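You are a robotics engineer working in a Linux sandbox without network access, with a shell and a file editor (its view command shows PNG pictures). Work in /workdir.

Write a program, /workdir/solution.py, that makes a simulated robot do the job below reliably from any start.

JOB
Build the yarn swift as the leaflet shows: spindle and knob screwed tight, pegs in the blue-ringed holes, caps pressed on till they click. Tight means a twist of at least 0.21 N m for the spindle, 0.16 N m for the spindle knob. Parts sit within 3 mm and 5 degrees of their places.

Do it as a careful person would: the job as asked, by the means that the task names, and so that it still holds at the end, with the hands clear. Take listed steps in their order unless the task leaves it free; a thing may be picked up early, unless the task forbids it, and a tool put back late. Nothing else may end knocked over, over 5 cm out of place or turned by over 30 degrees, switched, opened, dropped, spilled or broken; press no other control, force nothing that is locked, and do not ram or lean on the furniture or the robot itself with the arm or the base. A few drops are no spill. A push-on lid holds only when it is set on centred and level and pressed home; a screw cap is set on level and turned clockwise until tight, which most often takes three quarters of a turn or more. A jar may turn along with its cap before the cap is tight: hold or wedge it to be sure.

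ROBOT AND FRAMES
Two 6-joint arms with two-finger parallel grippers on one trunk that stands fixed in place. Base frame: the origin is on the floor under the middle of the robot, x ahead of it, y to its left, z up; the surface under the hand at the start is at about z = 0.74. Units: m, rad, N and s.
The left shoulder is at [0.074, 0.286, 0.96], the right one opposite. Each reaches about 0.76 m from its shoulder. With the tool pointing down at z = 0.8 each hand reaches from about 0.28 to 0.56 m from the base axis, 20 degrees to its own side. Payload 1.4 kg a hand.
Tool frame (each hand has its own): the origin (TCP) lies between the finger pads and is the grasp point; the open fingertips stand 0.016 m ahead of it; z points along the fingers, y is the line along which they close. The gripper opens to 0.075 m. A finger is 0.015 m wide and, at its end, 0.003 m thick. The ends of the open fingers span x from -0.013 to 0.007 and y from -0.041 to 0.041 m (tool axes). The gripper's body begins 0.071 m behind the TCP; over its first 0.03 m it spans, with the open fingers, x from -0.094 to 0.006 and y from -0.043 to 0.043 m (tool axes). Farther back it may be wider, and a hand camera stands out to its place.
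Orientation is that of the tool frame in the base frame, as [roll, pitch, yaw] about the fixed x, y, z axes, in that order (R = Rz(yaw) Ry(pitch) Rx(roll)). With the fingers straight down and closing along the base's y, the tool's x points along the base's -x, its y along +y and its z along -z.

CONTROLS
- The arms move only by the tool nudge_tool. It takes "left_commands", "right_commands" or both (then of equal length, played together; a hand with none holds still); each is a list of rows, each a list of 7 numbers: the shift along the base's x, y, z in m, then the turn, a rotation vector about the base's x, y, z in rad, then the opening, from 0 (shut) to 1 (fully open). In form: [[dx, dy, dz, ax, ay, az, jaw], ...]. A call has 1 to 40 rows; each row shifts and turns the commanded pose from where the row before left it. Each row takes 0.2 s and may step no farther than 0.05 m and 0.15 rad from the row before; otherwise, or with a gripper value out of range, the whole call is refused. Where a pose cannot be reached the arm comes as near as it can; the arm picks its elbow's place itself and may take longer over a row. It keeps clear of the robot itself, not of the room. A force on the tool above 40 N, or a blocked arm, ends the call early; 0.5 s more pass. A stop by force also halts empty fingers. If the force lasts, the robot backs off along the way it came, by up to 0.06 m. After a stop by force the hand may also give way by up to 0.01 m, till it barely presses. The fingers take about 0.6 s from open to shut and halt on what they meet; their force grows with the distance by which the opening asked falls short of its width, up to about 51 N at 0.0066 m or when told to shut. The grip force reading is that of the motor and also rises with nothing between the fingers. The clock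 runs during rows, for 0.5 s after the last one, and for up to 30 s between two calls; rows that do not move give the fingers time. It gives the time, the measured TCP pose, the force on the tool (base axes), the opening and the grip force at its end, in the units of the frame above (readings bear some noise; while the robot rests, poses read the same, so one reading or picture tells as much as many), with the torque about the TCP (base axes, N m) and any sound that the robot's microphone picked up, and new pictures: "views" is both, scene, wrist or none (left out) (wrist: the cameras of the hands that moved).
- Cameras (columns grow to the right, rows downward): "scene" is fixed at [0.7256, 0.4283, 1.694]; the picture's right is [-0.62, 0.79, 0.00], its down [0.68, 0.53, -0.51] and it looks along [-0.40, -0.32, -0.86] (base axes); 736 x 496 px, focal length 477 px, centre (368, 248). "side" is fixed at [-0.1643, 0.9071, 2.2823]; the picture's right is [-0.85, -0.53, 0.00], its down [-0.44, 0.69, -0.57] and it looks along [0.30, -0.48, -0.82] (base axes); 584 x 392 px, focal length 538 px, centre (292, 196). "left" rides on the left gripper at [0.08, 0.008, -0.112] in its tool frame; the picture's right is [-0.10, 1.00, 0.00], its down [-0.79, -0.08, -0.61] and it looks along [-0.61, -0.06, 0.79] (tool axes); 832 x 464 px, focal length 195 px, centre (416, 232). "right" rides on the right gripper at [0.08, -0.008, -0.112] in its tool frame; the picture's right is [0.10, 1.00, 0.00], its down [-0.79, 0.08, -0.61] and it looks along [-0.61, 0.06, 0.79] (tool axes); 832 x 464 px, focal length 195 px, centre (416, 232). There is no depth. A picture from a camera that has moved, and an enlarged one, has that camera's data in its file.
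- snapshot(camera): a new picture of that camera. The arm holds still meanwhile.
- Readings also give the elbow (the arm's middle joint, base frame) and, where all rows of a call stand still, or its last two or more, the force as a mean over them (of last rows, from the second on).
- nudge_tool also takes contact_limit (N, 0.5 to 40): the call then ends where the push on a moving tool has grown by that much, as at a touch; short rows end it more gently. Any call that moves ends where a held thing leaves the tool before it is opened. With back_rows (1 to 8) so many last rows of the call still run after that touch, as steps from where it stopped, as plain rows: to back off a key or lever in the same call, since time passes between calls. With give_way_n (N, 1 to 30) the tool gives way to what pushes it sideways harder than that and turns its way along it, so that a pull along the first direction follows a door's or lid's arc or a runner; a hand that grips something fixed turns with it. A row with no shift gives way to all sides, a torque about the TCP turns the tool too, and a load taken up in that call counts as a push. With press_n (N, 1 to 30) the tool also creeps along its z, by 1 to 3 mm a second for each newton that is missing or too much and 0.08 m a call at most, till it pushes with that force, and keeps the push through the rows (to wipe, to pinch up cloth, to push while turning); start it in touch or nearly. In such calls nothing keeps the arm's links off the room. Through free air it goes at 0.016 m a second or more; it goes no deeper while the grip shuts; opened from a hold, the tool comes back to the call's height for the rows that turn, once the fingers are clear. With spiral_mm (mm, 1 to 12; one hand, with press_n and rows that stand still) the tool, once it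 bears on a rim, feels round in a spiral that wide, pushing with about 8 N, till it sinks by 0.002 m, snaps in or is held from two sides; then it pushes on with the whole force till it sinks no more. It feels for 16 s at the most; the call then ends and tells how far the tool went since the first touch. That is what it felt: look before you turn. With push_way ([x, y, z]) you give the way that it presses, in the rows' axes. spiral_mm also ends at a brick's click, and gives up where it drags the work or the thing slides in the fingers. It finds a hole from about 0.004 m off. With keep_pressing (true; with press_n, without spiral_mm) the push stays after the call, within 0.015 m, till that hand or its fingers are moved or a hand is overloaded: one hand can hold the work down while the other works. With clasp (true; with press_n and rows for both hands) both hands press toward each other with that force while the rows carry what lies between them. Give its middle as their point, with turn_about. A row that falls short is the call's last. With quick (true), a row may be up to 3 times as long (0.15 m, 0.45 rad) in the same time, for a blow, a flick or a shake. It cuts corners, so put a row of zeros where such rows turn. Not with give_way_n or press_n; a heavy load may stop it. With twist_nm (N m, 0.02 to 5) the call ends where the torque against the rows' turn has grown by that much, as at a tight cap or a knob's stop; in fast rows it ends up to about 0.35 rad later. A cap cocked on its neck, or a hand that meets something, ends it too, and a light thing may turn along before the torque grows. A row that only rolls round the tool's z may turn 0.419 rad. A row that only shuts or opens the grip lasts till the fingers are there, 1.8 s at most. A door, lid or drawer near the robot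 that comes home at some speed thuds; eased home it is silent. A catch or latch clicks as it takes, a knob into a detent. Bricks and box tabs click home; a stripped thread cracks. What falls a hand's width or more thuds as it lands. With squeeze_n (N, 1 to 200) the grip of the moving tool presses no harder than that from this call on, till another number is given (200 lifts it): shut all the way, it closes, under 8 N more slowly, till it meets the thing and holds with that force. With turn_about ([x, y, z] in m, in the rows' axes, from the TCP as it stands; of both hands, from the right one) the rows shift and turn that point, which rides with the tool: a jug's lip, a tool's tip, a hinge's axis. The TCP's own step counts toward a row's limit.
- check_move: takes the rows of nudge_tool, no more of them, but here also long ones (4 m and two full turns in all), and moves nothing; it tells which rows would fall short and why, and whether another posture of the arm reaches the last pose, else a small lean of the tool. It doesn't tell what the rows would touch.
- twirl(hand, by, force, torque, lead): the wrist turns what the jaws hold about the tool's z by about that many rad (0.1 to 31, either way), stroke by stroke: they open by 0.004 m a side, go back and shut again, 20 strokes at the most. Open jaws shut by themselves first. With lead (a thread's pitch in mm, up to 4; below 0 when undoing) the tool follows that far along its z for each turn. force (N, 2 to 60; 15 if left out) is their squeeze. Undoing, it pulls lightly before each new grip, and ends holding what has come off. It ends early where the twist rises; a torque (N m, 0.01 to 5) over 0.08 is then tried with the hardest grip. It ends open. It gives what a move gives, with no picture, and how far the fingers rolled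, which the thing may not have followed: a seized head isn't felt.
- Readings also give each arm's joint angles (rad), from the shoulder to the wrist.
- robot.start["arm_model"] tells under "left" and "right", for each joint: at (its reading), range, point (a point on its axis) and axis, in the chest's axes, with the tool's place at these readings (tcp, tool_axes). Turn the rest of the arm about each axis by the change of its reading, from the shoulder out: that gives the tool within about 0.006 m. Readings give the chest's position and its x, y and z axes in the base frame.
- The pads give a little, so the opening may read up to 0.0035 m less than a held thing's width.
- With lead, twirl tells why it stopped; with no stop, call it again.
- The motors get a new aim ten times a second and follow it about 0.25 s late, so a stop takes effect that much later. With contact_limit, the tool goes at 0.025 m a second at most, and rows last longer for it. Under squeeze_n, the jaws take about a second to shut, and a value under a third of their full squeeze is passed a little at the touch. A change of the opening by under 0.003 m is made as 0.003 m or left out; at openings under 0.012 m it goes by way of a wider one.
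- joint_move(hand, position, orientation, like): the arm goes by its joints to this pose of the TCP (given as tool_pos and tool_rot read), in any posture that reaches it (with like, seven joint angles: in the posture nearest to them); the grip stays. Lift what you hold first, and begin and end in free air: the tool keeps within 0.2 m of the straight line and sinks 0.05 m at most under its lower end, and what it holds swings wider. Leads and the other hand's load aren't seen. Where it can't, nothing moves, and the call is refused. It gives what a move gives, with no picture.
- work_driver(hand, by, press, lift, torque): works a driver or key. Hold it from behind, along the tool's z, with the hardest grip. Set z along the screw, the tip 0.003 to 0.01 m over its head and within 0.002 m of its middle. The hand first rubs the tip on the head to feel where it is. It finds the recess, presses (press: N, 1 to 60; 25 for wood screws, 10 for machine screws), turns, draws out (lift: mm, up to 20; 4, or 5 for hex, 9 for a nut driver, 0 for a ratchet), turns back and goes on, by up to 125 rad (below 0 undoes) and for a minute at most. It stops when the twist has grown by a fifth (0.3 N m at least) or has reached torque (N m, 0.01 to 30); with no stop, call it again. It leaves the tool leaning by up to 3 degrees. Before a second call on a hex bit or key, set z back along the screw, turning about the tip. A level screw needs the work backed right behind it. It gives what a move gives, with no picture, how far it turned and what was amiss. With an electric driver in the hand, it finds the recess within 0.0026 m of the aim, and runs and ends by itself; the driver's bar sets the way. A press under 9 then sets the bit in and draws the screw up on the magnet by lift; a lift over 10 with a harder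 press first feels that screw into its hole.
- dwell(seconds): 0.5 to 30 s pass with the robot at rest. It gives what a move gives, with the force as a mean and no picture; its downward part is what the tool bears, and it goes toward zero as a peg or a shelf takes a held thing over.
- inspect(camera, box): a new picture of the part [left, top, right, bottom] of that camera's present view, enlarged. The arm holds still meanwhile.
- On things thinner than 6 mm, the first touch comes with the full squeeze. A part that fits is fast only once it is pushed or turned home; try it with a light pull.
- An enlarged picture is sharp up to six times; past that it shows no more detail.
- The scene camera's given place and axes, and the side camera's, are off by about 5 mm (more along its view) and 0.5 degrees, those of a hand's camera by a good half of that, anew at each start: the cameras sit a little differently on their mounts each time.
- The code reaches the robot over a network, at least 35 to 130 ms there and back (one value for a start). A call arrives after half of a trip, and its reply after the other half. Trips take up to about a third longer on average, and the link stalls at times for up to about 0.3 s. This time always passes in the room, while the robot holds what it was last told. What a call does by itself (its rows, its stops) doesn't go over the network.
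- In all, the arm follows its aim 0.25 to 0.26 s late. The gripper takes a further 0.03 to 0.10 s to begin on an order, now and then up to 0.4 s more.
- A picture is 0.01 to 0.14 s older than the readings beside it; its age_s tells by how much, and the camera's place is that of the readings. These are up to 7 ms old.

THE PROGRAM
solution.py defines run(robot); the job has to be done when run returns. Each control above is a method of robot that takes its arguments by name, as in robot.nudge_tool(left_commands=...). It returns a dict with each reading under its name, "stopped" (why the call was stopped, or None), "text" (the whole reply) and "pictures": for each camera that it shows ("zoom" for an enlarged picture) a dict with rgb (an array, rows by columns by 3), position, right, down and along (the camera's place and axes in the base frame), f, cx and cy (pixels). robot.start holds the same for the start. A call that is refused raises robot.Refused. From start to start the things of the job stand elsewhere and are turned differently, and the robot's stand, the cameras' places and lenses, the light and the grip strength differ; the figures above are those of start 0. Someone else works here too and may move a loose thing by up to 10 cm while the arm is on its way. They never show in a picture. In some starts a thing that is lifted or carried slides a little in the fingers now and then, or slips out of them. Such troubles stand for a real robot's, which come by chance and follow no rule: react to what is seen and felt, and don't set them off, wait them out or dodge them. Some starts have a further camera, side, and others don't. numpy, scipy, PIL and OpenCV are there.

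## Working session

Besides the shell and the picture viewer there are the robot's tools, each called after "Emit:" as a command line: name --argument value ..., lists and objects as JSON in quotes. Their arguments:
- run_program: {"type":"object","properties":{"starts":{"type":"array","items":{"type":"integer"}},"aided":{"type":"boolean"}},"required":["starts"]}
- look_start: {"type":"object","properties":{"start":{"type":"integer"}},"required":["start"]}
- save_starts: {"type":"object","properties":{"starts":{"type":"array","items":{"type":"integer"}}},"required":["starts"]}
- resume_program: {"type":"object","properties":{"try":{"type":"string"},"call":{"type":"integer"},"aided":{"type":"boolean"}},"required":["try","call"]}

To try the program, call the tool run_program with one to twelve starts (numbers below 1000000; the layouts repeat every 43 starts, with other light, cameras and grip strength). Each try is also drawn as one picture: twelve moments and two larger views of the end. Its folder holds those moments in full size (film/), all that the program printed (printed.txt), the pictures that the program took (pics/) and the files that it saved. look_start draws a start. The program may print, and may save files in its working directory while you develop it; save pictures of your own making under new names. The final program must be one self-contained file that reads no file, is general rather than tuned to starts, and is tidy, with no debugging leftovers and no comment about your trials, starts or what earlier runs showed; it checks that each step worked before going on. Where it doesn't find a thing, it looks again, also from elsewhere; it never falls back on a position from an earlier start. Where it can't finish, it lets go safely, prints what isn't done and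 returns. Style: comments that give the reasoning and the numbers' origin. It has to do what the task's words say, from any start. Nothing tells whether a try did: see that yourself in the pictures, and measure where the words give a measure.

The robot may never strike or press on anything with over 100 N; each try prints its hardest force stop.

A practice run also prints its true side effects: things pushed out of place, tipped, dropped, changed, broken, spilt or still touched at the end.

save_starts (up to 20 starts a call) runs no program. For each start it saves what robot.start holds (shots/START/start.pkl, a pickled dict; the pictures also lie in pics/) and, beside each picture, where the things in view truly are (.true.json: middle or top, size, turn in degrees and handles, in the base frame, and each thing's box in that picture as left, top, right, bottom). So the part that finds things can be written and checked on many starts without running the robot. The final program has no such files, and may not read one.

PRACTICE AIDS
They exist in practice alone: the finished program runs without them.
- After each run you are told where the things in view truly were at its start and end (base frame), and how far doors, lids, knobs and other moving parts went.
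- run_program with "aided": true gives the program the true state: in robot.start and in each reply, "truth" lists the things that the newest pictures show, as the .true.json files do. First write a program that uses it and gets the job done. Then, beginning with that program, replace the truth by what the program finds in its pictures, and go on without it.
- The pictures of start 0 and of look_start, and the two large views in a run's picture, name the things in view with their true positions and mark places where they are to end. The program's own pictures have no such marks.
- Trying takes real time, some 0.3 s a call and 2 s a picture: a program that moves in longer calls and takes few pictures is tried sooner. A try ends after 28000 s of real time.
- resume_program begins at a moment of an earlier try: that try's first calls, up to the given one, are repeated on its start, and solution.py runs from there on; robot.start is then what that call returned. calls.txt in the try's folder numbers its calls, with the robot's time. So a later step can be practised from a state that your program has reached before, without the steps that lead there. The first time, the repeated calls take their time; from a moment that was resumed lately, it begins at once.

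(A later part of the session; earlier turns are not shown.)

Emit:
run_program --starts '[1,4,6,9]'

```text
start 1: the program ran to its end; ended at 898 s after 584 calls; force stops 0; side effects: none; picture: runs/025_start1/film.png
truly, at the start (base frame, m): pale swift foot middle [0.515, 0.04, 0.759], turned -90.0 degrees; dark swift foot middle [0.52, 0.375, 0.768], turned 0.0 degrees; nylon bush middle [0.372, -0.186, 0.752], turned 0.0 degrees; pale swift arm middle [0.52, 0.447, 0.766], turned 0.0 degrees; dark swift arm middle [0.52, 0.303, 0.766], turned 0.0 degrees; skein peg middle [0.59, -0.22, 0.808], turned -90.0 degrees; skein peg middle [0.59, -0.27, 0.808], turned -90.0 degrees; skein peg middle [0.59, -0.32, 0.808], turned -90.0 degrees; skein peg middle [0.59, -0.37, 0.808], turned -90.0 degrees; spindle middle [0.444, -0.422, 0.752], turned 100.0 degrees; spindle knob middle [0.375, -0.443, 0.751], turned -171.0 degrees; peg cap middle [0.465, -0.278, 0.758], turned 30.0 degrees; peg cap middle [0.538, -0.284, 0.758], turned -61.0 degrees; peg cap middle [0.543, -0.406, 0.755], turned 133.0 degrees; peg cap middle [0.397, -0.271, 0.758], turned -2.0 degrees; peg rack middle [0.48, -0.295, 0.752], turned -90.0 degrees
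truly, at the end (base frame, m): pale swift foot middle [0.411, -0.029, 0.759], turned 44.0 degrees; dark swift foot middle [0.411, -0.029, 0.752], turned -45.0 degrees; pale swift arm middle [0.41, -0.029, 0.804], turned -91.0 degrees; dark swift arm middle [0.41, -0.029, 0.804], turned -1.0 degrees; skein peg middle [0.59, -0.22, 0.808], turned -90.0 degrees; skein peg middle [0.59, -0.27, 0.808], turned -90.0 degrees; skein peg middle [0.59, -0.32, 0.808], turned -90.0 degrees; skein peg middle [0.59, -0.37, 0.808], turned -90.0 degrees; spindle middle [0.411, -0.029, 0.795], turned -16.0 degrees; spindle knob middle [0.375, -0.443, 0.751], turned -171.0 degrees; peg cap middle [0.465, -0.278, 0.758], turned 30.0 degrees; peg cap middle [0.538, -0.284, 0.758], turned -61.0 degrees; peg cap middle [0.543, -0.406, 0.755], turned 133.0 degrees; peg cap middle [0.397, -0.271, 0.758], turned -2.0 degrees; peg rack middle [0.48, -0.295, 0.752], turned -90.0 degrees; bar rest middle [0.52, 0.375, 0.748], turned -90.0 degrees
) tilt 0
[103] TROUBLE the knob couldn't be brought to its place
== trouble546 call 546 t 840 cpu 166
plan knob 4.6 stops 0 [('r', 18, 0, 0.5), ('r', 18, 1, 1.1)]
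examine knob 0.78 (2.7 -0.4 27.6 | 44.8 -173.6 -4.7) tilt 177
[104] plan knob 18.0 stops 50 [('r', 33, 42, 1.2), ('r', np.int64(33), 30, 3.3), ('r', 21, 45, 1.2), ('r', np.int64(21), 45, 1.9), ('r', 18, 0, 0.4), ('r', 18, 1, 1.1)]
examine knob 0.85 (-2.8 0.5 -27.5 | 172.1 42.1 -1.1) tilt 0
[105] plan knob 4.6 stops 50 [('r', 18, 0, 0.5), ('r', 18, 1, 1.1)]
examine knob 0.78 (2.7 -0.8 26.6 | -44.3 174.2 3.0) tilt 178
[106] plan knob 18.2 stops 50 [('r', 33, 43, 1.4), ('r', np.int64(33), 30, 3.3), ('r', 21, 45, 1.2), ('r', np.int64(21), 45, 1.9), ('r', 18, 0, 0.4), ('r', 18, 1, 1.1)]
examine knob 0.89 (-2.7 1.1 -26.4 | 176.1 -27.2 -0.8) tilt 0
[107] plan knob 4.5 stops 50 [('r', 18, 0, 0.5), ('r', 18, 1, 1.1)]
examine knob 0.78 (2.7 -0.9 26.7 | -45.2 174.0 3.0) tilt 178
[108] plan knob 18.2 stops 50 [('r', 33, 43, 1.3), ('r', np.int64(33), 30, 3.3), ('r', 21, 45, 1.2), ('r', np.int64(21), 45, 1.9), ('r', 18, 0, 0.4), ('r', 18, 1, 1.1)]
examine knob 0.88 (-2.7 1.1 -26.7 | 177.4 -17.4 -0.8) tilt 0
[109] plan knob 4.6 stops 50 [('r', 18, 0, 0.5), ('r', 18, 1, 1.1)]
examine knob 0.79 (2.7 -1.2 27.4 | 42.5 -173.8 -4.5) tilt 177
[110] plan knob 18.0 stops 50 [('r', 33, 42, 1.2), ('r', np.int64(33), 30, 3.3), ('r', 21, 45, 1.2), ('r', np.int64(21), 45, 1.9), ('r', 18, 0, 0.4), ('r', 18, 1, 1.1)]
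examine knob 0.81 (-2.7 0.9 -27.6 | 166.3 61.1 -1.1) tilt 0
[111] plan knob 4.6 stops 50 [('r', 18, 0, 0.5), ('r', 18, 1, 1.1)]
examine knob 0.80 (2.6 -0.9 26.9 | -44.5 174.3 2.9) tilt 178
[112] plan knob 18.2 stops 50 [('r', 33, 43, 1.3), ('r', np.int64(33), 30, 3.3), ('r', 21, 45, 1.2), ('r', np.int64(21), 45, 1.9), ('r', 18, 0, 0.4), ('r', 18, 1, 1.1)]
examine knob 0.86 (-2.5 1.2 -26.6 | 177.9 -12.0 -0.7) tilt 0
[113] plan knob 4.6 stops 50 [('r', 18, 0, 0.5), ('r', 18, 1, 1.1)]
examine knob 0.79 (2.3 -1.0 26.9 | -43.0 174.6 2.3) tilt 179
[114] plan knob 18.2 stops 50 [('r', 33, 44, 1.3), ('r', np.int64(33), 30, 3.3), ('r', 21, 45, 1.2), ('r', np.int64(21), 45, 1.9), ('r', 18, 0, 0.4), ('r', 18, 1, 1.1)]
examine knob 0.87 (-2.4 0.7 -26.9 | 177.4 -21.5 -0.6) tilt 0
[115] TROUBLE the knob couldn't be brought to its place
== trouble584 call 584 t 898 cpu 186
CRASH Trouble("the knob couldn't be brought to its place") fetch:1564 < fit_part:1835 < persist:1788 < go:1946 < guarded:1939
== crash call 584 t 898 cpu 186

start 4: the program ran to its end; ended at 1331 s after 808 calls; force stops 0; side effects: sw knob is still touched; picture: runs/025_start4/film.png
truly, at the start (base frame, m): pale swift foot middle [0.435, -0.015, 0.759], turned 176.0 degrees; dark swift foot middle [0.47, 0.275, 0.768], turned 0.0 degrees; nylon bush middle [0.325, -0.29, 0.753], turned -5.0 degrees; pale swift arm middle [0.47, 0.347, 0.766], turned 0.0 degrees; dark swift arm middle [0.47, 0.203, 0.766], turned 0.0 degrees; skein peg middle [0.54, -0.32, 0.808], turned -90.0 degrees; skein peg middle [0.54, -0.37, 0.808], turned -90.0 degrees; skein peg middle [0.54, -0.42, 0.808], turned -90.0 degrees; skein peg middle [0.54, -0.47, 0.808], turned -90.0 degrees; spindle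 middle [0.362, -0.525, 0.752], turned -155.0 degrees; spindle knob middle [0.311, -0.46, 0.759], turned 89.0 degrees; peg cap middle [0.47, -0.325, 0.758], turned -90.0 degrees; peg cap middle [0.344, -0.367, 0.758], turned 174.0 degrees; peg cap middle [0.512, -0.521, 0.75], turned 130.0 degrees; peg cap middle [0.443, -0.413, 0.758], turned 55.0 degrees; bar rest middle [0.47, 0.275, 0.748], turned -90.0 degrees
truly, at the end (base frame, m): pale swift foot middle [0.166, -0.479, 0.916], turned 85.0 degrees; dark swift foot middle [0.166, -0.479, 0.909], turned 177.0 degrees; nylon bush middle [0.166, -0.477, 0.945], turned 149.0 degrees; pale swift arm middle [0.166, -0.476, 0.961], turned 147.0 degrees; dark swift arm middle [0.166, -0.476, 0.961], turned -124.0 degrees; skein peg middle [0.54, -0.32, 0.808], turned -90.0 degrees; skein peg middle [0.54, -0.37, 0.808], turned -90.0 degrees; skein peg middle [0.54, -0.42, 0.808], turned -90.0 degrees; skein peg middle [0.54, -0.47, 0.808], turned -90.0 degrees; spindle middle [0.166, -0.477, 0.953], turned 88.0 degrees; spindle knob middle [0.166, -0.476, 0.983], turned 36.0 degrees; peg cap middle [0.47, -0.325, 0.758], turned -90.0 degrees; peg cap middle [0.344, -0.367, 0.758], turned 174.0 degrees; peg cap middle [0.512, -0.521, 0.75], turned 130.0 degrees; peg cap middle [0.443, -0.413, 0.758], turned 55.0 degrees; peg rack middle [0.43, -0.395, 0.752], turned -90.0 degrees
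-0.7 0.4 | 0.3 0.2 0.0)
13:(1.8 1.7 15.0) 10:(-0.2 0.7 8.0) 7:(0.6 0.4 6.0) 6:(0.5 0.5 5.9) [91] knob 0.93/147 in hand (0.0 -0.3 -0.4 | 1.1 0.0 0.0) LEFT -0.1
[92]  stroke 0 h 7.0 hand (1.1 -3.2 0.5) yaw -90 twist 0.01
[93] pale foot 0.64/104 stroke 1 h 5.8 hand (-0.4 0.3 -3.0) yaw -90 twist 0.07
[94] pale foot 0.64/104 stroke 2 h 5.1 hand (-0.5 -0.8 -1.2) yaw -90 twist 0.06
[95] pale foot 0.65/104 stroke 3 h 4.4 hand (0.3 -0.2 -0.2) yaw -90 twist 0.06
[96] pale foot 0.63/110 stroke 4 h 3.7 hand (1.8 -1.2 0.7) yaw -90 twist 0.00
[97] pale foot 0.67/110 stroke 5 h 3.0 hand (0.1 -1.7 -1.3) yaw -90 twist 0.06
[98] pale foot 0.67/106 stroke 6 h 2.3 hand (1.8 -1.1 0.5) yaw -90 twist 0.04
[99] pale foot 0.69/108 stroke 7 h 1.6 hand (2.0 -1.3 0.4) yaw -90 0 2 1 3 0 8 8 5 7 twist 0.07
[100]  stroke 8 h 1.2 hand (0.9 -1.9 0.5) yaw -91 -0 -0 6 2 1 -3 8 4 5 twist 0.05
[101] pale foot 0.69/137 stroke 9 h 0.5 hand (0.7 -2.0 -1.2) yaw -90 1 0 -3 -3 2 5 7 9 3 twist 0.03
[102]  stroke 10 h -0.2 hand (1.4 -0.9 -0.2) yaw -90 -1 -0 -0 -0 1 6 7 5 9 twist 0.09
[103]  stroke 11 h -0.7 hand (1.7 -1.0 -0.4) yaw -90 -0 -2 -4 -3 -2 1 4 4 6 twist 0.06
[104] knob 0.65/235 stroke 12 h -1.5 hand (-0.6 -1.4 -0.2) yaw -90 2 -1 1 1 2 4 7 7 7 twist 0.07
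[105] knob 0.61/232 stroke 13 h -2.4 hand (0.1 -0.3 -0.5) yaw -90 -2 -4 -2 1 -1 3 4 4 3 twist 0.03
[106]  stroke 14 h -3.0 hand (0.6 -0.9 0.3) yaw -90 -1 -3 -0 1 2 5 2 7 3 twist 0.03
[107] knob 0.65/234 stroke 15 h -3.8 hand (0.7 -1.6 0.4) yaw -90 -4 5 23 28 26 32 twist 0.32
[108] pale foot 0.67/103 SEATED? knob 0.71 (-0.4 0.5 -1.1 | -5.3 -4.7 0.1)
plan knob 5.1 stops 0 [('r', 18, 6, 1.0), ('r', 18, 2, 1.1)]
examine knob 0.83 (-2.4 1.2 -1.7 | 1.1 2.1 -0.1) tilt 4
[109] examine knob 0.87 (0.0 -0.2 1.2 | 0.5 1.0 -0.1) tilt 3
[110] at grip (0.5 -1.6 -1.0 | 0.0 -0.1 -0.1) width 34.9
[111] knob 0.78/141 in hand (0.0 0.8 -1.0 | -0.8 -0.1 -0.1) plan knob 1.1 stops 0 [('r', 0, 1, 1.1)]
== hover740 call 740 t 1103 cpu 142
[112] knob 0.84/132 pale foot 0.04/73 pale arm 0.07/173 [113] knob 0.89/132 pale foot 0.02/55 pale arm 0.09/155 in hand (0.0 -0.1 -0.1 | 0.2 -0.0 -0.0) LOST pale foot
== lost742 call 742 t 1103 cpu 146
seek pale foot
pale foot 0.28



   ! nudge_tool 796 None right hand out of reach, approached as far as the arm can: row 29 (row 29: joint 4 at its end (1 is at the shoulder); short by 0.004 m and 0.052 rad)
CRASH Trouble("the pale foot wasn't found") seek:1462 < persist:1799 < go:1946 < guarded:1939
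== crash call 808 t 1331 cpu 187

start 6: the program ran to its end; ended at 720 s after 502 calls; force stops 0; side effects: none; picture: runs/025_start6/film.png
truly, at the start (base frame, m): pale swift foot middle [0.415, 0.04, 0.759], turned -90.0 degrees; dark swift foot middle [0.42, 0.375, 0.768], turned 0.0 degrees; nylon bush middle [0.246, -0.267, 0.754], turned -72.0 degrees; pale swift arm middle [0.452, 0.504, 0.757], turned 4.0 degrees; dark swift arm middle [0.42, 0.303, 0.766], turned 0.0 degrees; skein peg middle [0.49, -0.22, 0.808], turned -90.0 degrees; skein peg middle [0.49, -0.27, 0.808], turned -90.0 degrees; skein peg middle [0.49, -0.32, 0.808], turned -90.0 degrees; skein peg middle [0.49, -0.37, 0.808], turned -90.0 degrees; spindle middle [0.295, -0.386, 0.76], turned 19.0 degrees; spindle knob middle [0.373, -0.426, 0.751], turned 64.0 degrees; peg cap middle [0.42, -0.225, 0.758], turned -90.0 degrees; peg cap middle [0.42, -0.29, 0.758], turned -90.0 degrees; peg cap middle [0.521, -0.419, 0.75], turned -116.0 degrees; peg cap middle [0.342, -0.288, 0.758], turned -88.0 degrees; bar rest middle [0.42, 0.375, 0.748], turned -90.0 degrees
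truly, at the end (base frame, m): pale swift foot middle [0.382, -0.023, 0.759], turned -46.0 degrees; dark swift foot middle [0.382, -0.023, 0.752], turned -135.0 degrees; nylon bush middle [0.383, -0.023, 0.788], turned -102.0 degrees; pale swift arm middle [0.453, 0.504, 0.758], turned 5.0 degrees; dark swift arm middle [0.42, 0.303, 0.766], turned 0.0 degrees; skein peg middle [0.49, -0.22, 0.808], turned -90.0 degrees; skein peg middle [0.49, -0.27, 0.808], turned -90.0 degrees; skein peg middle [0.49, -0.32, 0.808], turned -90.0 degrees; skein peg middle [0.491, -0.37, 0.808], turned -90.0 degrees; spindle middle [0.382, -0.023, 0.795], turned -82.0 degrees; spindle knob middle [0.376, -0.426, 0.751], turned 65.0 degrees; peg cap middle [0.42, -0.225, 0.758], turned -90.0 degrees; peg cap middle [0.42, -0.29, 0.758], turned -90.0 degrees; peg cap middle [0.521, -0.419, 0.75], turned -116.0 degrees; peg cap middle [0.342, -0.288, 0.758], turned -87.0 degrees; bar rest middle [0.42, 0.375, 0.748], turned -90.0 degrees
 5 twist 0.05
[65]  stroke 14 h 0.1 hand (0.6 -2.7 -1.0) yaw 136 3 5 2 7 11 11 10 10 18 twist 0.18
[66]  stroke 15 h -0.3 hand (0.6 -2.2 0.4) yaw 135 58 twist 0.58
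[67]  SEATED? spindle 0.87 (-0.1 -0.0 -0.4 | 0.2 -0.3 -0.0)
== step3 call 431 t 649 cpu 111
plan bush 4.7 stops 0 [('r', 18, 0, 1.1), ('r', 18, 0, 0.6)]
examine bush 0.95 (-1.2 0.2 -0.2 | 0.3 -0.2 -0.1) tilt 0
[68] examine bush 0.96 (0.8 0.1 0.0 | 0.0 0.0 0.0) tilt 0
[69] at grip (-2.2 -0.9 -1.0 | -0.0 0.2 -0.3) width 42.7
[70] bush 0.98/270 in hand (0.5 -0.4 2.0 | -0.2 -0.0 -0.0) plan bush 0.6 stops 0 [('r', 0, 1, 0.6)]
== hover444 call 444 t 665 cpu 113
[71] bush 0.98/266 in hand (0.6 -0.0 -1.3 | 0.5 0.0 0.0) miss (-1.9 2.2 9.2 | 0.2 0.3 -0.0)
[72] bush 0.99/270 in hand (0.6 0.0 -0.1 | 0.1 0.0 0.0) miss (-0.6 0.8 -1.5 | -0.3 0.4 0.0)
46:(-0.6 -0.8 43.8) 43:(0.1 -0.1 42.0) 40:(0.2 0.0 42.0) 32:(-0.7 -0.8 33.8) 24:(-0.4 0.1 27.3) 16:(-1.1 -0.4 16.6) 8:(0.1 0.1 12.1) [73] bush 0.96/224 in hand (0.6 0.0 -0.3 | 0.2 0.1 0.1) LEFT 11.6
[74] bush 0.99/271 in hand (0.6 0.1 0.3 | -0.2 0.0 -0.0) miss (-0.9 0.1 0.2 | 0.0 0.0 -0.0)
46:(1.8 1.6 48.7) 43:(1.5 1.4 44.2) 40:(1.8 1.2 41.2) 32:(1.0 0.7 33.2) 24:(-0.0 -0.1 25.7) 16:(-0.0 0.0 17.3) 8:(-0.0 0.1 9.3) 0:(0.1 -0.2 0.7) [75] bush 0.91/216 in hand (0.6 0.0 -0.5 | 0.2 0.1 0.1) LEFT 0.8
[76]  SEATED? bush 1.00 (-0.5 -0.0 1.4 | 0.5 -0.9 -0.0)
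== step4 call 479 t 692 cpu 118
plan pale arm 6.5 stops 0 [('l', 44, 27, 3.1), ('l', 44, 14, 0.4)]
examine pale arm 0.84 (-3.6 0.1 1.4 | -2.9 0.4 0.2) tilt 26
[77] examine pale arm 0.86 (1.3 -0.7 -0.9 | -3.1 -0.8 0.1) tilt 29
[78] plan pale arm 8.7 stops 0 [('l', 44, 32, 5.3), ('l', 44, 14, 0.4)]
examine pale arm 0.82 (0.7 -0.0 -0.5 | 1.2 0.1 -0.1) tilt 28
[79] examine pale arm 0.85 (0.6 0.1 -0.1 | -0.2 -0.1 0.0) tilt 28
[80] at grip (-0.4 4.0 -4.0 | 0.4 0.3 0.5) width 19.6
plan pale arm 8.8 stops 0 [('l', 44, 31, 5.4), ('l', 44, 14, 0.4)]
examine pale arm 0.64 (-1.5 -5.1 11.4 | -62.7 -4.8 0.3) tilt 91
[81] TROUBLE no grip brings the pale arm to its place
== trouble500 call 500 t 714 cpu 123
TROUBLE no grip brings the pale arm to its place
== trouble502 call 502 t 720 cpu 125
TROUBLE no grip brings the pale arm to its place
== trouble502 call 502 t 720 cpu 127
TROUBLE no grip brings the pale arm to its place
== trouble502 call 502 t 720 cpu 129
CRASH Trouble('no grip brings the pale arm to its place') search:1391 < first_grip:1396 < grip:1493 < fetch:1555 < fit_part:1835 < persist:1788
== crash call 502 t 720 cpu 129

start 9: the program ran to its end; ended at 614 s after 415 calls; force stops 0; side effects: none; picture: runs/025_start9/film.png
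truly, at the start (base frame, m): pale swift foot middle [0.415, 0.04, 0.759], turned -90.0 degrees; dark swift foot middle [0.42, 0.375, 0.768], turned 0.0 degrees; nylon bush middle [0.269, -0.239, 0.754], turned -52.0 degrees; pale swift arm middle [0.504, 0.489, 0.759], turned -1.0 degrees; dark swift arm middle [0.42, 0.303, 0.766], turned 0.0 degrees; skein peg middle [0.49, -0.22, 0.808], turned -90.0 degrees; skein peg middle [0.49, -0.27, 0.808], turned -90.0 degrees; skein peg middle [0.49, -0.32, 0.808], turned -90.0 degrees; skein peg middle [0.49, -0.37, 0.808], turned -90.0 degrees; spindle middle [0.237, -0.398, 0.757], turned -155.0 degrees; spindle knob middle [0.257, -0.322, 0.759], turned -57.0 degrees; peg cap middle [0.42, -0.225, 0.758], turned -90.0 degrees; peg cap middle [0.42, -0.29, 0.758], turned -90.0 degrees; peg cap middle [0.562, -0.31, 0.75], turned 134.0 degrees; peg cap middle [0.358, -0.285, 0.758], turned 28.0 degrees; peg rack middle [0.38, -0.295, 0.752], turned -90.0 degrees
truly, at the end (base frame, m): pale swift foot middle [0.361, -0.017, 0.759], turned 3.0 degrees; dark swift foot middle [0.361, -0.017, 0.752], turned -87.0 degrees; nylon bush middle [0.361, -0.017, 0.788], turned -46.0 degrees; pale swift arm middle [0.507, 0.484, 0.76], turned -1.0 degrees; dark swift arm middle [0.42, 0.3, 0.766], turned 0.0 degrees; skein peg middle [0.49, -0.22, 0.808], turned -90.0 degrees; skein peg middle [0.49, -0.27, 0.808], turned -90.0 degrees; skein peg middle [0.49, -0.32, 0.808], turned -90.0 degrees; skein peg middle [0.49, -0.37, 0.808], turned -90.0 degrees; spindle middle [0.361, -0.017, 0.795], turned -147.0 degrees; spindle knob middle [0.257, -0.322, 0.759], turned -57.0 degrees; peg cap middle [0.42, -0.225, 0.758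], turned -90.0 degrees; peg cap middle [0.42, -0.29, 0.758], turned -90.0 degrees; peg cap middle [0.562, -0.31, 0.75], turned 134.0 degrees; peg cap middle [0.358, -0.285, 0.758], turned 28.0 degrees; bar rest middle [0.42, 0.37, 0.748], turned -91.0 degrees
twist 0.11
[56] spindle 0.62/308 stroke 14 h 0.4 hand (-0.3 -0.3 0.2) yaw -176 7 7 8 12 10 9 8 23 23 33 38 twist 0.38
[57]  SEATED? spindle 0.76 (-0.0 0.2 0.5 | -0.1 -0.6 -0.0)
== step3 call 349 t 544 cpu 106
plan bush 4.5 stops 0 [('r', 18, 0, 1.1), ('r', 18, 0, 0.4)]
examine bush 0.97 (-0.0 -0.2 -0.1 | 0.2 -0.3 0.0) tilt 0
[58] examine bush 0.96 (0.0 -0.1 -0.3 | 0.0 0.0 0.1) tilt 0
[59] at grip (-0.2 0.6 0.8 | 0.1 0.1 -0.0) width 42.2
[60] bush 0.92/273 in hand (0.8 -0.5 -0.2 | 0.5 -0.2 -0.1) plan bush 0.4 stops 0 [('r', 0, 1, 0.4)]
== hover362 call 362 t 559 cpu 109
[61] bush 0.94/277 in hand (0.8 -0.1 -0.6 | 0.5 -0.0 -0.0) miss (0.3 0.5 12.6 | 0.1 0.3 0.0)
[62] bush 0.91/276 in hand (0.8 0.1 0.0 | -0.1 -0.1 -0.1) miss (0.1 -0.9 -0.7 | -0.3 -0.1 -0.0)
46:(-0.4 -0.4 44.3) 43:(0.7 0.6 44.5) 40:(-0.5 -0.7 38.4) 32:(0.1 -0.3 33.1) 24:(-0.5 -0.6 24.2) 16:(-0.3 -0.5 16.2) 8:(-0.4 -0.3 7.8) 0:(-0.7 -0.3 2.0) [63] bush 0.85/228 in hand (0.8 -0.0 -0.3 | 0.6 -0.0 -0.0) LEFT 2.0
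[64]  SEATED? bush 0.96 (-0.8 -0.5 2.6 | 0.1 0.5 0.0)
== step4 call 383 t 574 cpu 112
plan pale arm 7.9 stops 0 [('l', 44, 35, 4.2), ('l', 44, 15, 0.7)]
examine pale arm 0.75 (0.1 -0.0 0.1 | -4.3 -0.1 -0.4) tilt 36
[65] plan pale arm 9.9 stops 0 [('l', 44, 39, 6.2), ('l', 44, 15, 0.7)]
examine pale arm 0.80 (1.3 0.0 -0.7 | 1.4 -0.1 0.0) tilt 35
[66] examine pale arm 0.80 (-0.5 0.3 0.3 | 0.4 -0.0 -0.0) tilt 34
[67] at grip (-0.3 1.5 -1.6 | 0.1 0.0 0.2) width 19.4
plan pale arm 9.5 stops 0 [('l', 44, 37, 5.8), ('l', 44, 15, 0.7)]
examine pale arm 0.56 (3.0 1.0 1.5 | 0.8 -0.8 0.5) tilt 34
[68] examine pale arm 0.38 (1.1 3.6 6.9 | -4.9 3.7 -2.7) tilt 39
[69] LOST pale arm
== lost404 call 404 t 595 cpu 116
seek pale arm
pale arm 0.91
TROUBLE no grip brings the pale arm to its place
== trouble409 call 409 t 599 cpu 121
   ! nudge_tool 410 None left hand out of reach, approached as far as the arm can: row 3 (row 3: joint 4 at its end (1 is at the shoulder); short by 0.006 m and 0.0 rad)
   ! nudge_tool 411 None right hand out of reach, approached as far as the arm can: row 1 (row 1: joint 4 at its end (1 is at the shoulder); short by 0.007 m and 0.0 rad)
TROUBLE no grip brings the pale arm to its place
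== trouble413 call 413 t 610 cpu 123
TROUBLE no grip brings the pale arm to its place
== trouble415 call 415 t 614 cpu 125
CRASH Trouble('no grip brings the pale arm to its place') search:1391 < first_grip:1396 < grip:1493 < fetch:1555 < fit_part:1835 < persist:1788
== crash call 415 t 614 cpu 125
```

```bash
cd /workdir; ls; ls src dev; wc -l src/*.py
```

```text
dev
pics
runs
shots
solution.py
src
start0
dev:
__pycache__
build.sh
dbg.py
lib.py
main.py
mock.py
replay.py
util.py

src:
a_geometry.py
b_shapes.py
c_vision.py
d_kinematics.py
e_arm.py
f_search.py
g_bench.py
h_survey.py
i_plan.py
j_hands.py
k_fitting.py
l_job.py
   95 src/a_geometry.py
  150 src/b_shapes.py
  273 src/c_vision.py
   45 src/d_kinematics.py
  173 src/e_arm.py
  201 src/f_search.py
  137 src/g_bench.py
   99 src/h_survey.py
  246 src/i_plan.py
  145 src/j_hands.py
  178 src/k_fitting.py
  133 src/l_job.py
 1875 total
```

```bash
cd /workdir; cat src/a_geometry.py src/b_shapes.py
```

```text
import collections
import functools
import itertools

import cv2
import numpy as np
from scipy.spatial import ConvexHull
from scipy.spatial.transform import Rotation

MM = 0.001
DEG = np.pi / 180
X, Y, Z = np.eye(3)


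class Trouble(Exception):
    """A step can't be done."""


class Lost(Exception):
    """The body given with it has left the fingers, or is no longer where it was."""


# ---------------------------------------------------------------- poses (4 x 4 matrices)

def rot(vector):
    return cv2.Rodrigues(np.asarray(vector, float))[0]


def rotvec(R):
    return Rotation.from_matrix(R).as_rotvec()


def unit(v):
    return v / (np.linalg.norm(v, axis=-1, keepdims=True) + 1e-12)


def norm(v):
    return float(np.linalg.norm(v))


def angle(a, b):
    return float(np.arccos(np.clip(unit(a) @ unit(b), -1, 1)))


def wrap(a, period=2 * np.pi):
    return (a + period / 2) % period - period / 2


def swing(a, b):
    """The smallest turn that takes direction a to direction b."""
    return rot(unit(np.cross(a, b)) * angle(a, b))


def pose(p=(0, 0, 0), R=np.eye(3)):
    T = np.eye(4)
    T[:3, :3], T[:3, 3] = R, p
    return T


def flat(p, yaw=0.0):
    return pose(p, rot(Z * yaw))


def yaw_of(T):
    return float(np.arctan2(T[1, 0], T[0, 0]))


def inv(T):
    return pose(-T[:3, :3].T @ T[:3, 3], T[:3, :3].T)


def apply(T, points):
    return np.asarray(points) @ T[:3, :3].T + T[:3, 3]


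def shifted(T, shift):
    return pose(T[:3, 3] + shift, T[:3, :3])


def turned(T, R, about):
    return pose(about + R @ (T[:3, 3] - about), R @ T[:3, :3])


def stepped(T, step):
    """T after a step: a shift, then a turn about T's origin, both in the outer frame's axes."""
    return pose(T[:3, 3] + step[:3], rot(step[3:]) @ T[:3, :3])


def step_between(A, B):
    return np.r_[B[:3, 3] - A[:3, 3], rotvec(B[:3, :3] @ A[:3, :3].T)]


def spread(xy, z, tilt, yaw):
    """A pose's covariance from its standard deviations in mm and degrees."""
    return np.diag(np.array([xy * MM, xy * MM, z * MM, tilt * DEG, tilt * DEG, yaw * DEG]) ** 2)


# ---------------------------------------------------------------- shapes
# All sizes are in mm and were measured in enlarged pictures of the parts.

# Each colour as log brightness against the table's mat, log(red / green) and log(green / blue).
COLOURS = {
    "mat": (0.0, -0.09, 0.2), "pale": (0.05, 0.16, 0.34), "dark": (-0.45, 0.22, 0.21),
    "grey": (0.05, -0.02, 0.02), "black": (-0.8, 0.01, 0.03), "steel": (0.1, 0.01, 0.03),
    "white": (0.33, 0.01, 0.03), "teal": (-0.1, -0.62, 0.01), "hole": (-1.3, 0.2, 0.2),
    "red": (-0.2, 0.53, 0.12), "blue": (-0.04, -0.15, -0.23), "yellow": (0.13, 0.03, 0.44),
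    "paper": (0.25, 0.04, 0.09),
}
COLOUR = {name: i for i, name in enumerate(COLOURS)}
PALETTE = np.array(list(COLOURS.values()))


class Solid:
    """A convex piece of one colour: its faces as planes, its edges with the faces that meet there."""

    def __init__(self, corners, colour):
        self.corners = np.asarray(corners, float) * MM
        self.colour = COLOUR.get(colour, -1)
        hull = ConvexHull(self.corners)
        _, first, face = np.unique(hull.equations.round(6) + 0.0, axis=0, return_index=True, return_inverse=True)
        self.planes = hull.equations[first]
        edges = [(*np.delete(triangle, k), face[i], face[j])
                 for i, triangle in enumerate(hull.simplices)
                 for k, j in enumerate(hull.neighbors[i]) if i < j and face[i] != face[j]]
        a, b, self.face_a, self.face_b = np.array(edges).T
        self.starts, self.ends = self.corners[a], self.corners[b]
        self.sharp = np.sum(self.planes[self.face_a, :3] * self.planes[self.face_b, :3], 1) < np.cos(50 * DEG)
        self.middle = (self.corners.min(0) + self.corners.max(0)) / 2
        self.radius = np.linalg.norm(self.corners - self.middle, axis=1).max()

    def height(self, points):
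        """How far the points lie outside each face's plane."""
        return points @ self.planes[:, :3].T + self.planes[:, 3]

    def hit(self, eye, rays):
        """How far along each unit ray the solid begins (inf for a miss), and on which face."""
        rate = rays @ self.planes[:, :3].T
        t = -self.height(eye) / np.where(np.abs(rate) < 1e-9, 1e-9, rate)
        entry = np.where(rate < 0, t, -np.inf)
        near = entry.max(1)
        met = (near > 0) & (near < np.where(rate >= 0, t, np.inf).min(1))
        return np.where(met, near, np.inf), entry.argmax(1)


def box(xs, ys, zs, colour):
    return Solid(list(itertools.product(xs, ys, zs)), colour)


def lathe(profile, colour, sides=32):
    """A turned piece about z from its (radius, height) profile."""
    turn = np.arange(sides) * 2 * np.pi / sides
    return Solid([(r * np.cos(a), r * np.sin(a), z) for r, z in profile for a in turn], colour)


def rod(radius, z0, z1, colour, sides=32):
    return lathe([(radius, z0), (radius, z1)], colour, sides)


class Shape:
    """Solids, and circles on them: (x, z, radius, +1 if seen from above else -1, inner, outer colour)."""

    def __init__(self, solids, circles=(), is_round=False, weight=0.0):
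        self.solids, self.circles, self.is_round, self.weight = solids, circles, is_round, weight
        self.corners = np.vstack([solid.corners for solid in solids])
        self.low, self.high = self.corners.min(0), self.corners.max(0)
        self.middle = (self.low + self.high) / 2
        self.radius = np.linalg.norm(self.corners - self.middle, axis=1).max()

    def points(self):
        """Points on the edges, some 6 mm apart, to test for contact with."""
        points = np.vstack([np.linspace(a, b, int(norm(b - a) / 0.006) + 2)
                            for solid in self.solids for a, b in zip(solid.starts, solid.ends)])
        points = np.vstack([self.corners, points])
        return points[np.unique(np.round(points / 0.004), axis=0, return_index=True)[1]]

    def filling(self):
        """Points spread evenly through the shape, and their colours."""
        points = np.random.default_rng(0).uniform(self.low, self.high, (20000, 3))
        inside = np.array([(solid.height(points).max(1) < 0) & (solid.colour >= 0) for solid in self.solids])
        chosen = np.flatnonzero(inside.any(0))[:int(np.clip(self.radius / MM * 1.5, 80, 1000))]
        return points[chosen], np.array([solid.colour for solid in self.solids])[inside.argmax(0)[chosen]]

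    def bulk(self):
        """The middle of what has the main colour."""
        points, colours = self.filling
        return points[colours == np.bincount(colours).argmax()].mean(0)

    def gap(self, points, enough):
        """The least distance of the points from the shape, up to enough; a little short beside its edges."""
        points = points[np.all((points > self.low - enough) & (points < self.high + enough), 1)]
        return min([enough] + [solid.height(points).max(1).min() for solid in self.solids if len(points)])


def lapped_bar(length, width, height, colour, notch_up, hole=0.0, rings=False, extra=()):
    """A bar along x, its origin under its middle. The half-lap notch has 0.4 mm of play a side."""
    ys, notch = (-width / 2, width / 2), width / 2 + 0.4
    web = (0, height / 2) if notch_up else (height / 2, height)
    solids = [box((-length / 2, -notch), ys, (0, height), colour), box((notch, length / 2), ys, (0, height), colour),
              box((-notch, notch), ys, web, colour), *extra]
    circles = [(0, web[1], hole, 1, "hole", colour)] if hole else []
    if rings:
        for side, (x, ring) in itertools.product((-1, 1), ((90, "white"), (120, "yellow"), (150, "blue"), (180, "red"))):
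            circles += [(side * x, height, 9.6, 1, ring, colour), (side * x, height, 4.4, 1, "hole", ring)]
    return Shape(solids, circles, weight=1.5)


PALE_FOOT = lapped_bar(280, 40, 24, "pale", True, extra=[rod(3.8, 12, 38, "steel", 16)])
DARK_FOOT = lapped_bar(280, 40, 24, "dark", False, hole=4.6)
PALE_ARM = lapped_bar(400, 36, 20, "pale", True, hole=6.6, rings=True)
DARK_ARM = lapped_bar(400, 36, 20, "dark", False, hole=6.6, rings=True)
SPINDLE = Shape([rod(15.7, 0, 18, "black"), lathe([(6, 18), (6, 49.8), (4.8, 51)], "steel", 24),
                 lathe([(3.9, 51), (3.9, 61.8), (2.7, 63)], "steel", 16)], is_round=True)
BUSH = Shape([rod(22, 0, 12, "white", 48)], [(0, 12, 6.4, 1, "grey", "white")], is_round=True)
KNOB = Shape([rod(10, 0, 10, "black"), rod(17.6, 10, 22, "black")], is_round=True)
PEG = Shape([rod(4, 0, 14, "pale", 16), rod(8, 14, 109, "pale", 24), rod(4, 109, 117, "pale", 16)], is_round=True)
CAP = Shape([lathe([(15, 0), (15, 14), (11, 17.5), (5, 19.6)], "teal")], is_round=True)
RACK = Shape([box((-140, 140), (-100, 100), (0, 8), "grey"), box((90, 130), (-100, 100), (8, 24), "grey")])
RACK_PLATE = 8 * MM
RACK_HOLES = np.array([(110, y, 10) for y in (-75, -25, 25, 75)]) * MM
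FULL_RACK = Shape(RACK.solids + [Solid((solid.corners + hole) / MM, "pale") for hole in RACK_HOLES for solid in PEG.solids[1:2]])
REST = Shape([box((-110, 110), (-100, 100), (0, 6), "grey"), box((-98, -82), (-100, 100), (6, 16), "grey"),
              box((82, 98), (-100, 100), (6, 16), "grey")])
TABLE = Shape([box((-386, 386), (-626, 626), (-20, 0), "mat"), box((-398, 398), (-638, 638), (-20, -0.3), "pale")])
LEAFLET = Shape([Solid([(x + back, y, z) for x, z in ((0, 0), (150, 262)) for back in (0, 5) for y in (-210, 210)], "paper"),
                 Solid([(x, y, z) for x, z in ((10, 0), (195, 0), (130, 210)) for y in (-205, 205)], None)])


@functools.cache
def hand_shape(opening_mm):
    """Fingers, body and camera in the tool frame. A finger is a wedge: (z, back x, front x, thickness)."""
    cuts = ((14.5, -6, 5, 3), (-13, -26, 6, 7.5), (-45, -46, 7, 23), (-72, -90, 8, 24))
    solids = [Solid([(x, side * (opening_mm / 2 + y), z) for z, back, front, thick in pair
                     for x in (back, front) for y in (0, thick)], "black")
              for side in (-1, 1) for pair in zip(cuts, cuts[1:])]
    return Shape(solids + [box((-94, 7), (-46, 46), (-90, -66), "black"), box((-77, -11), (-33, 33), (-200, -90), None),
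                           box((66, 94), (-21, 21), (-128, -100), None), box((-11, 80), (-15, 15), (-160, -115), None)])


# The arm's links and the robot's stand, a little larger than they look; check_move gave the stand's extent.
LINK_SHAPES = [Shape([rod(radius, -30, length + 30, None, 8)]) for radius, length in ((45, 264), (52, 252), (55, 74))]
STAND = Shape([box((-150, 168), (-460, 460), (-190, -103), None), box((-60, 50), (-60, 60), (-103, 500), None),
               *(box((10, 110), (y - 50, y + 50), (-103, 40), None) for y in (-300, 300))])
```

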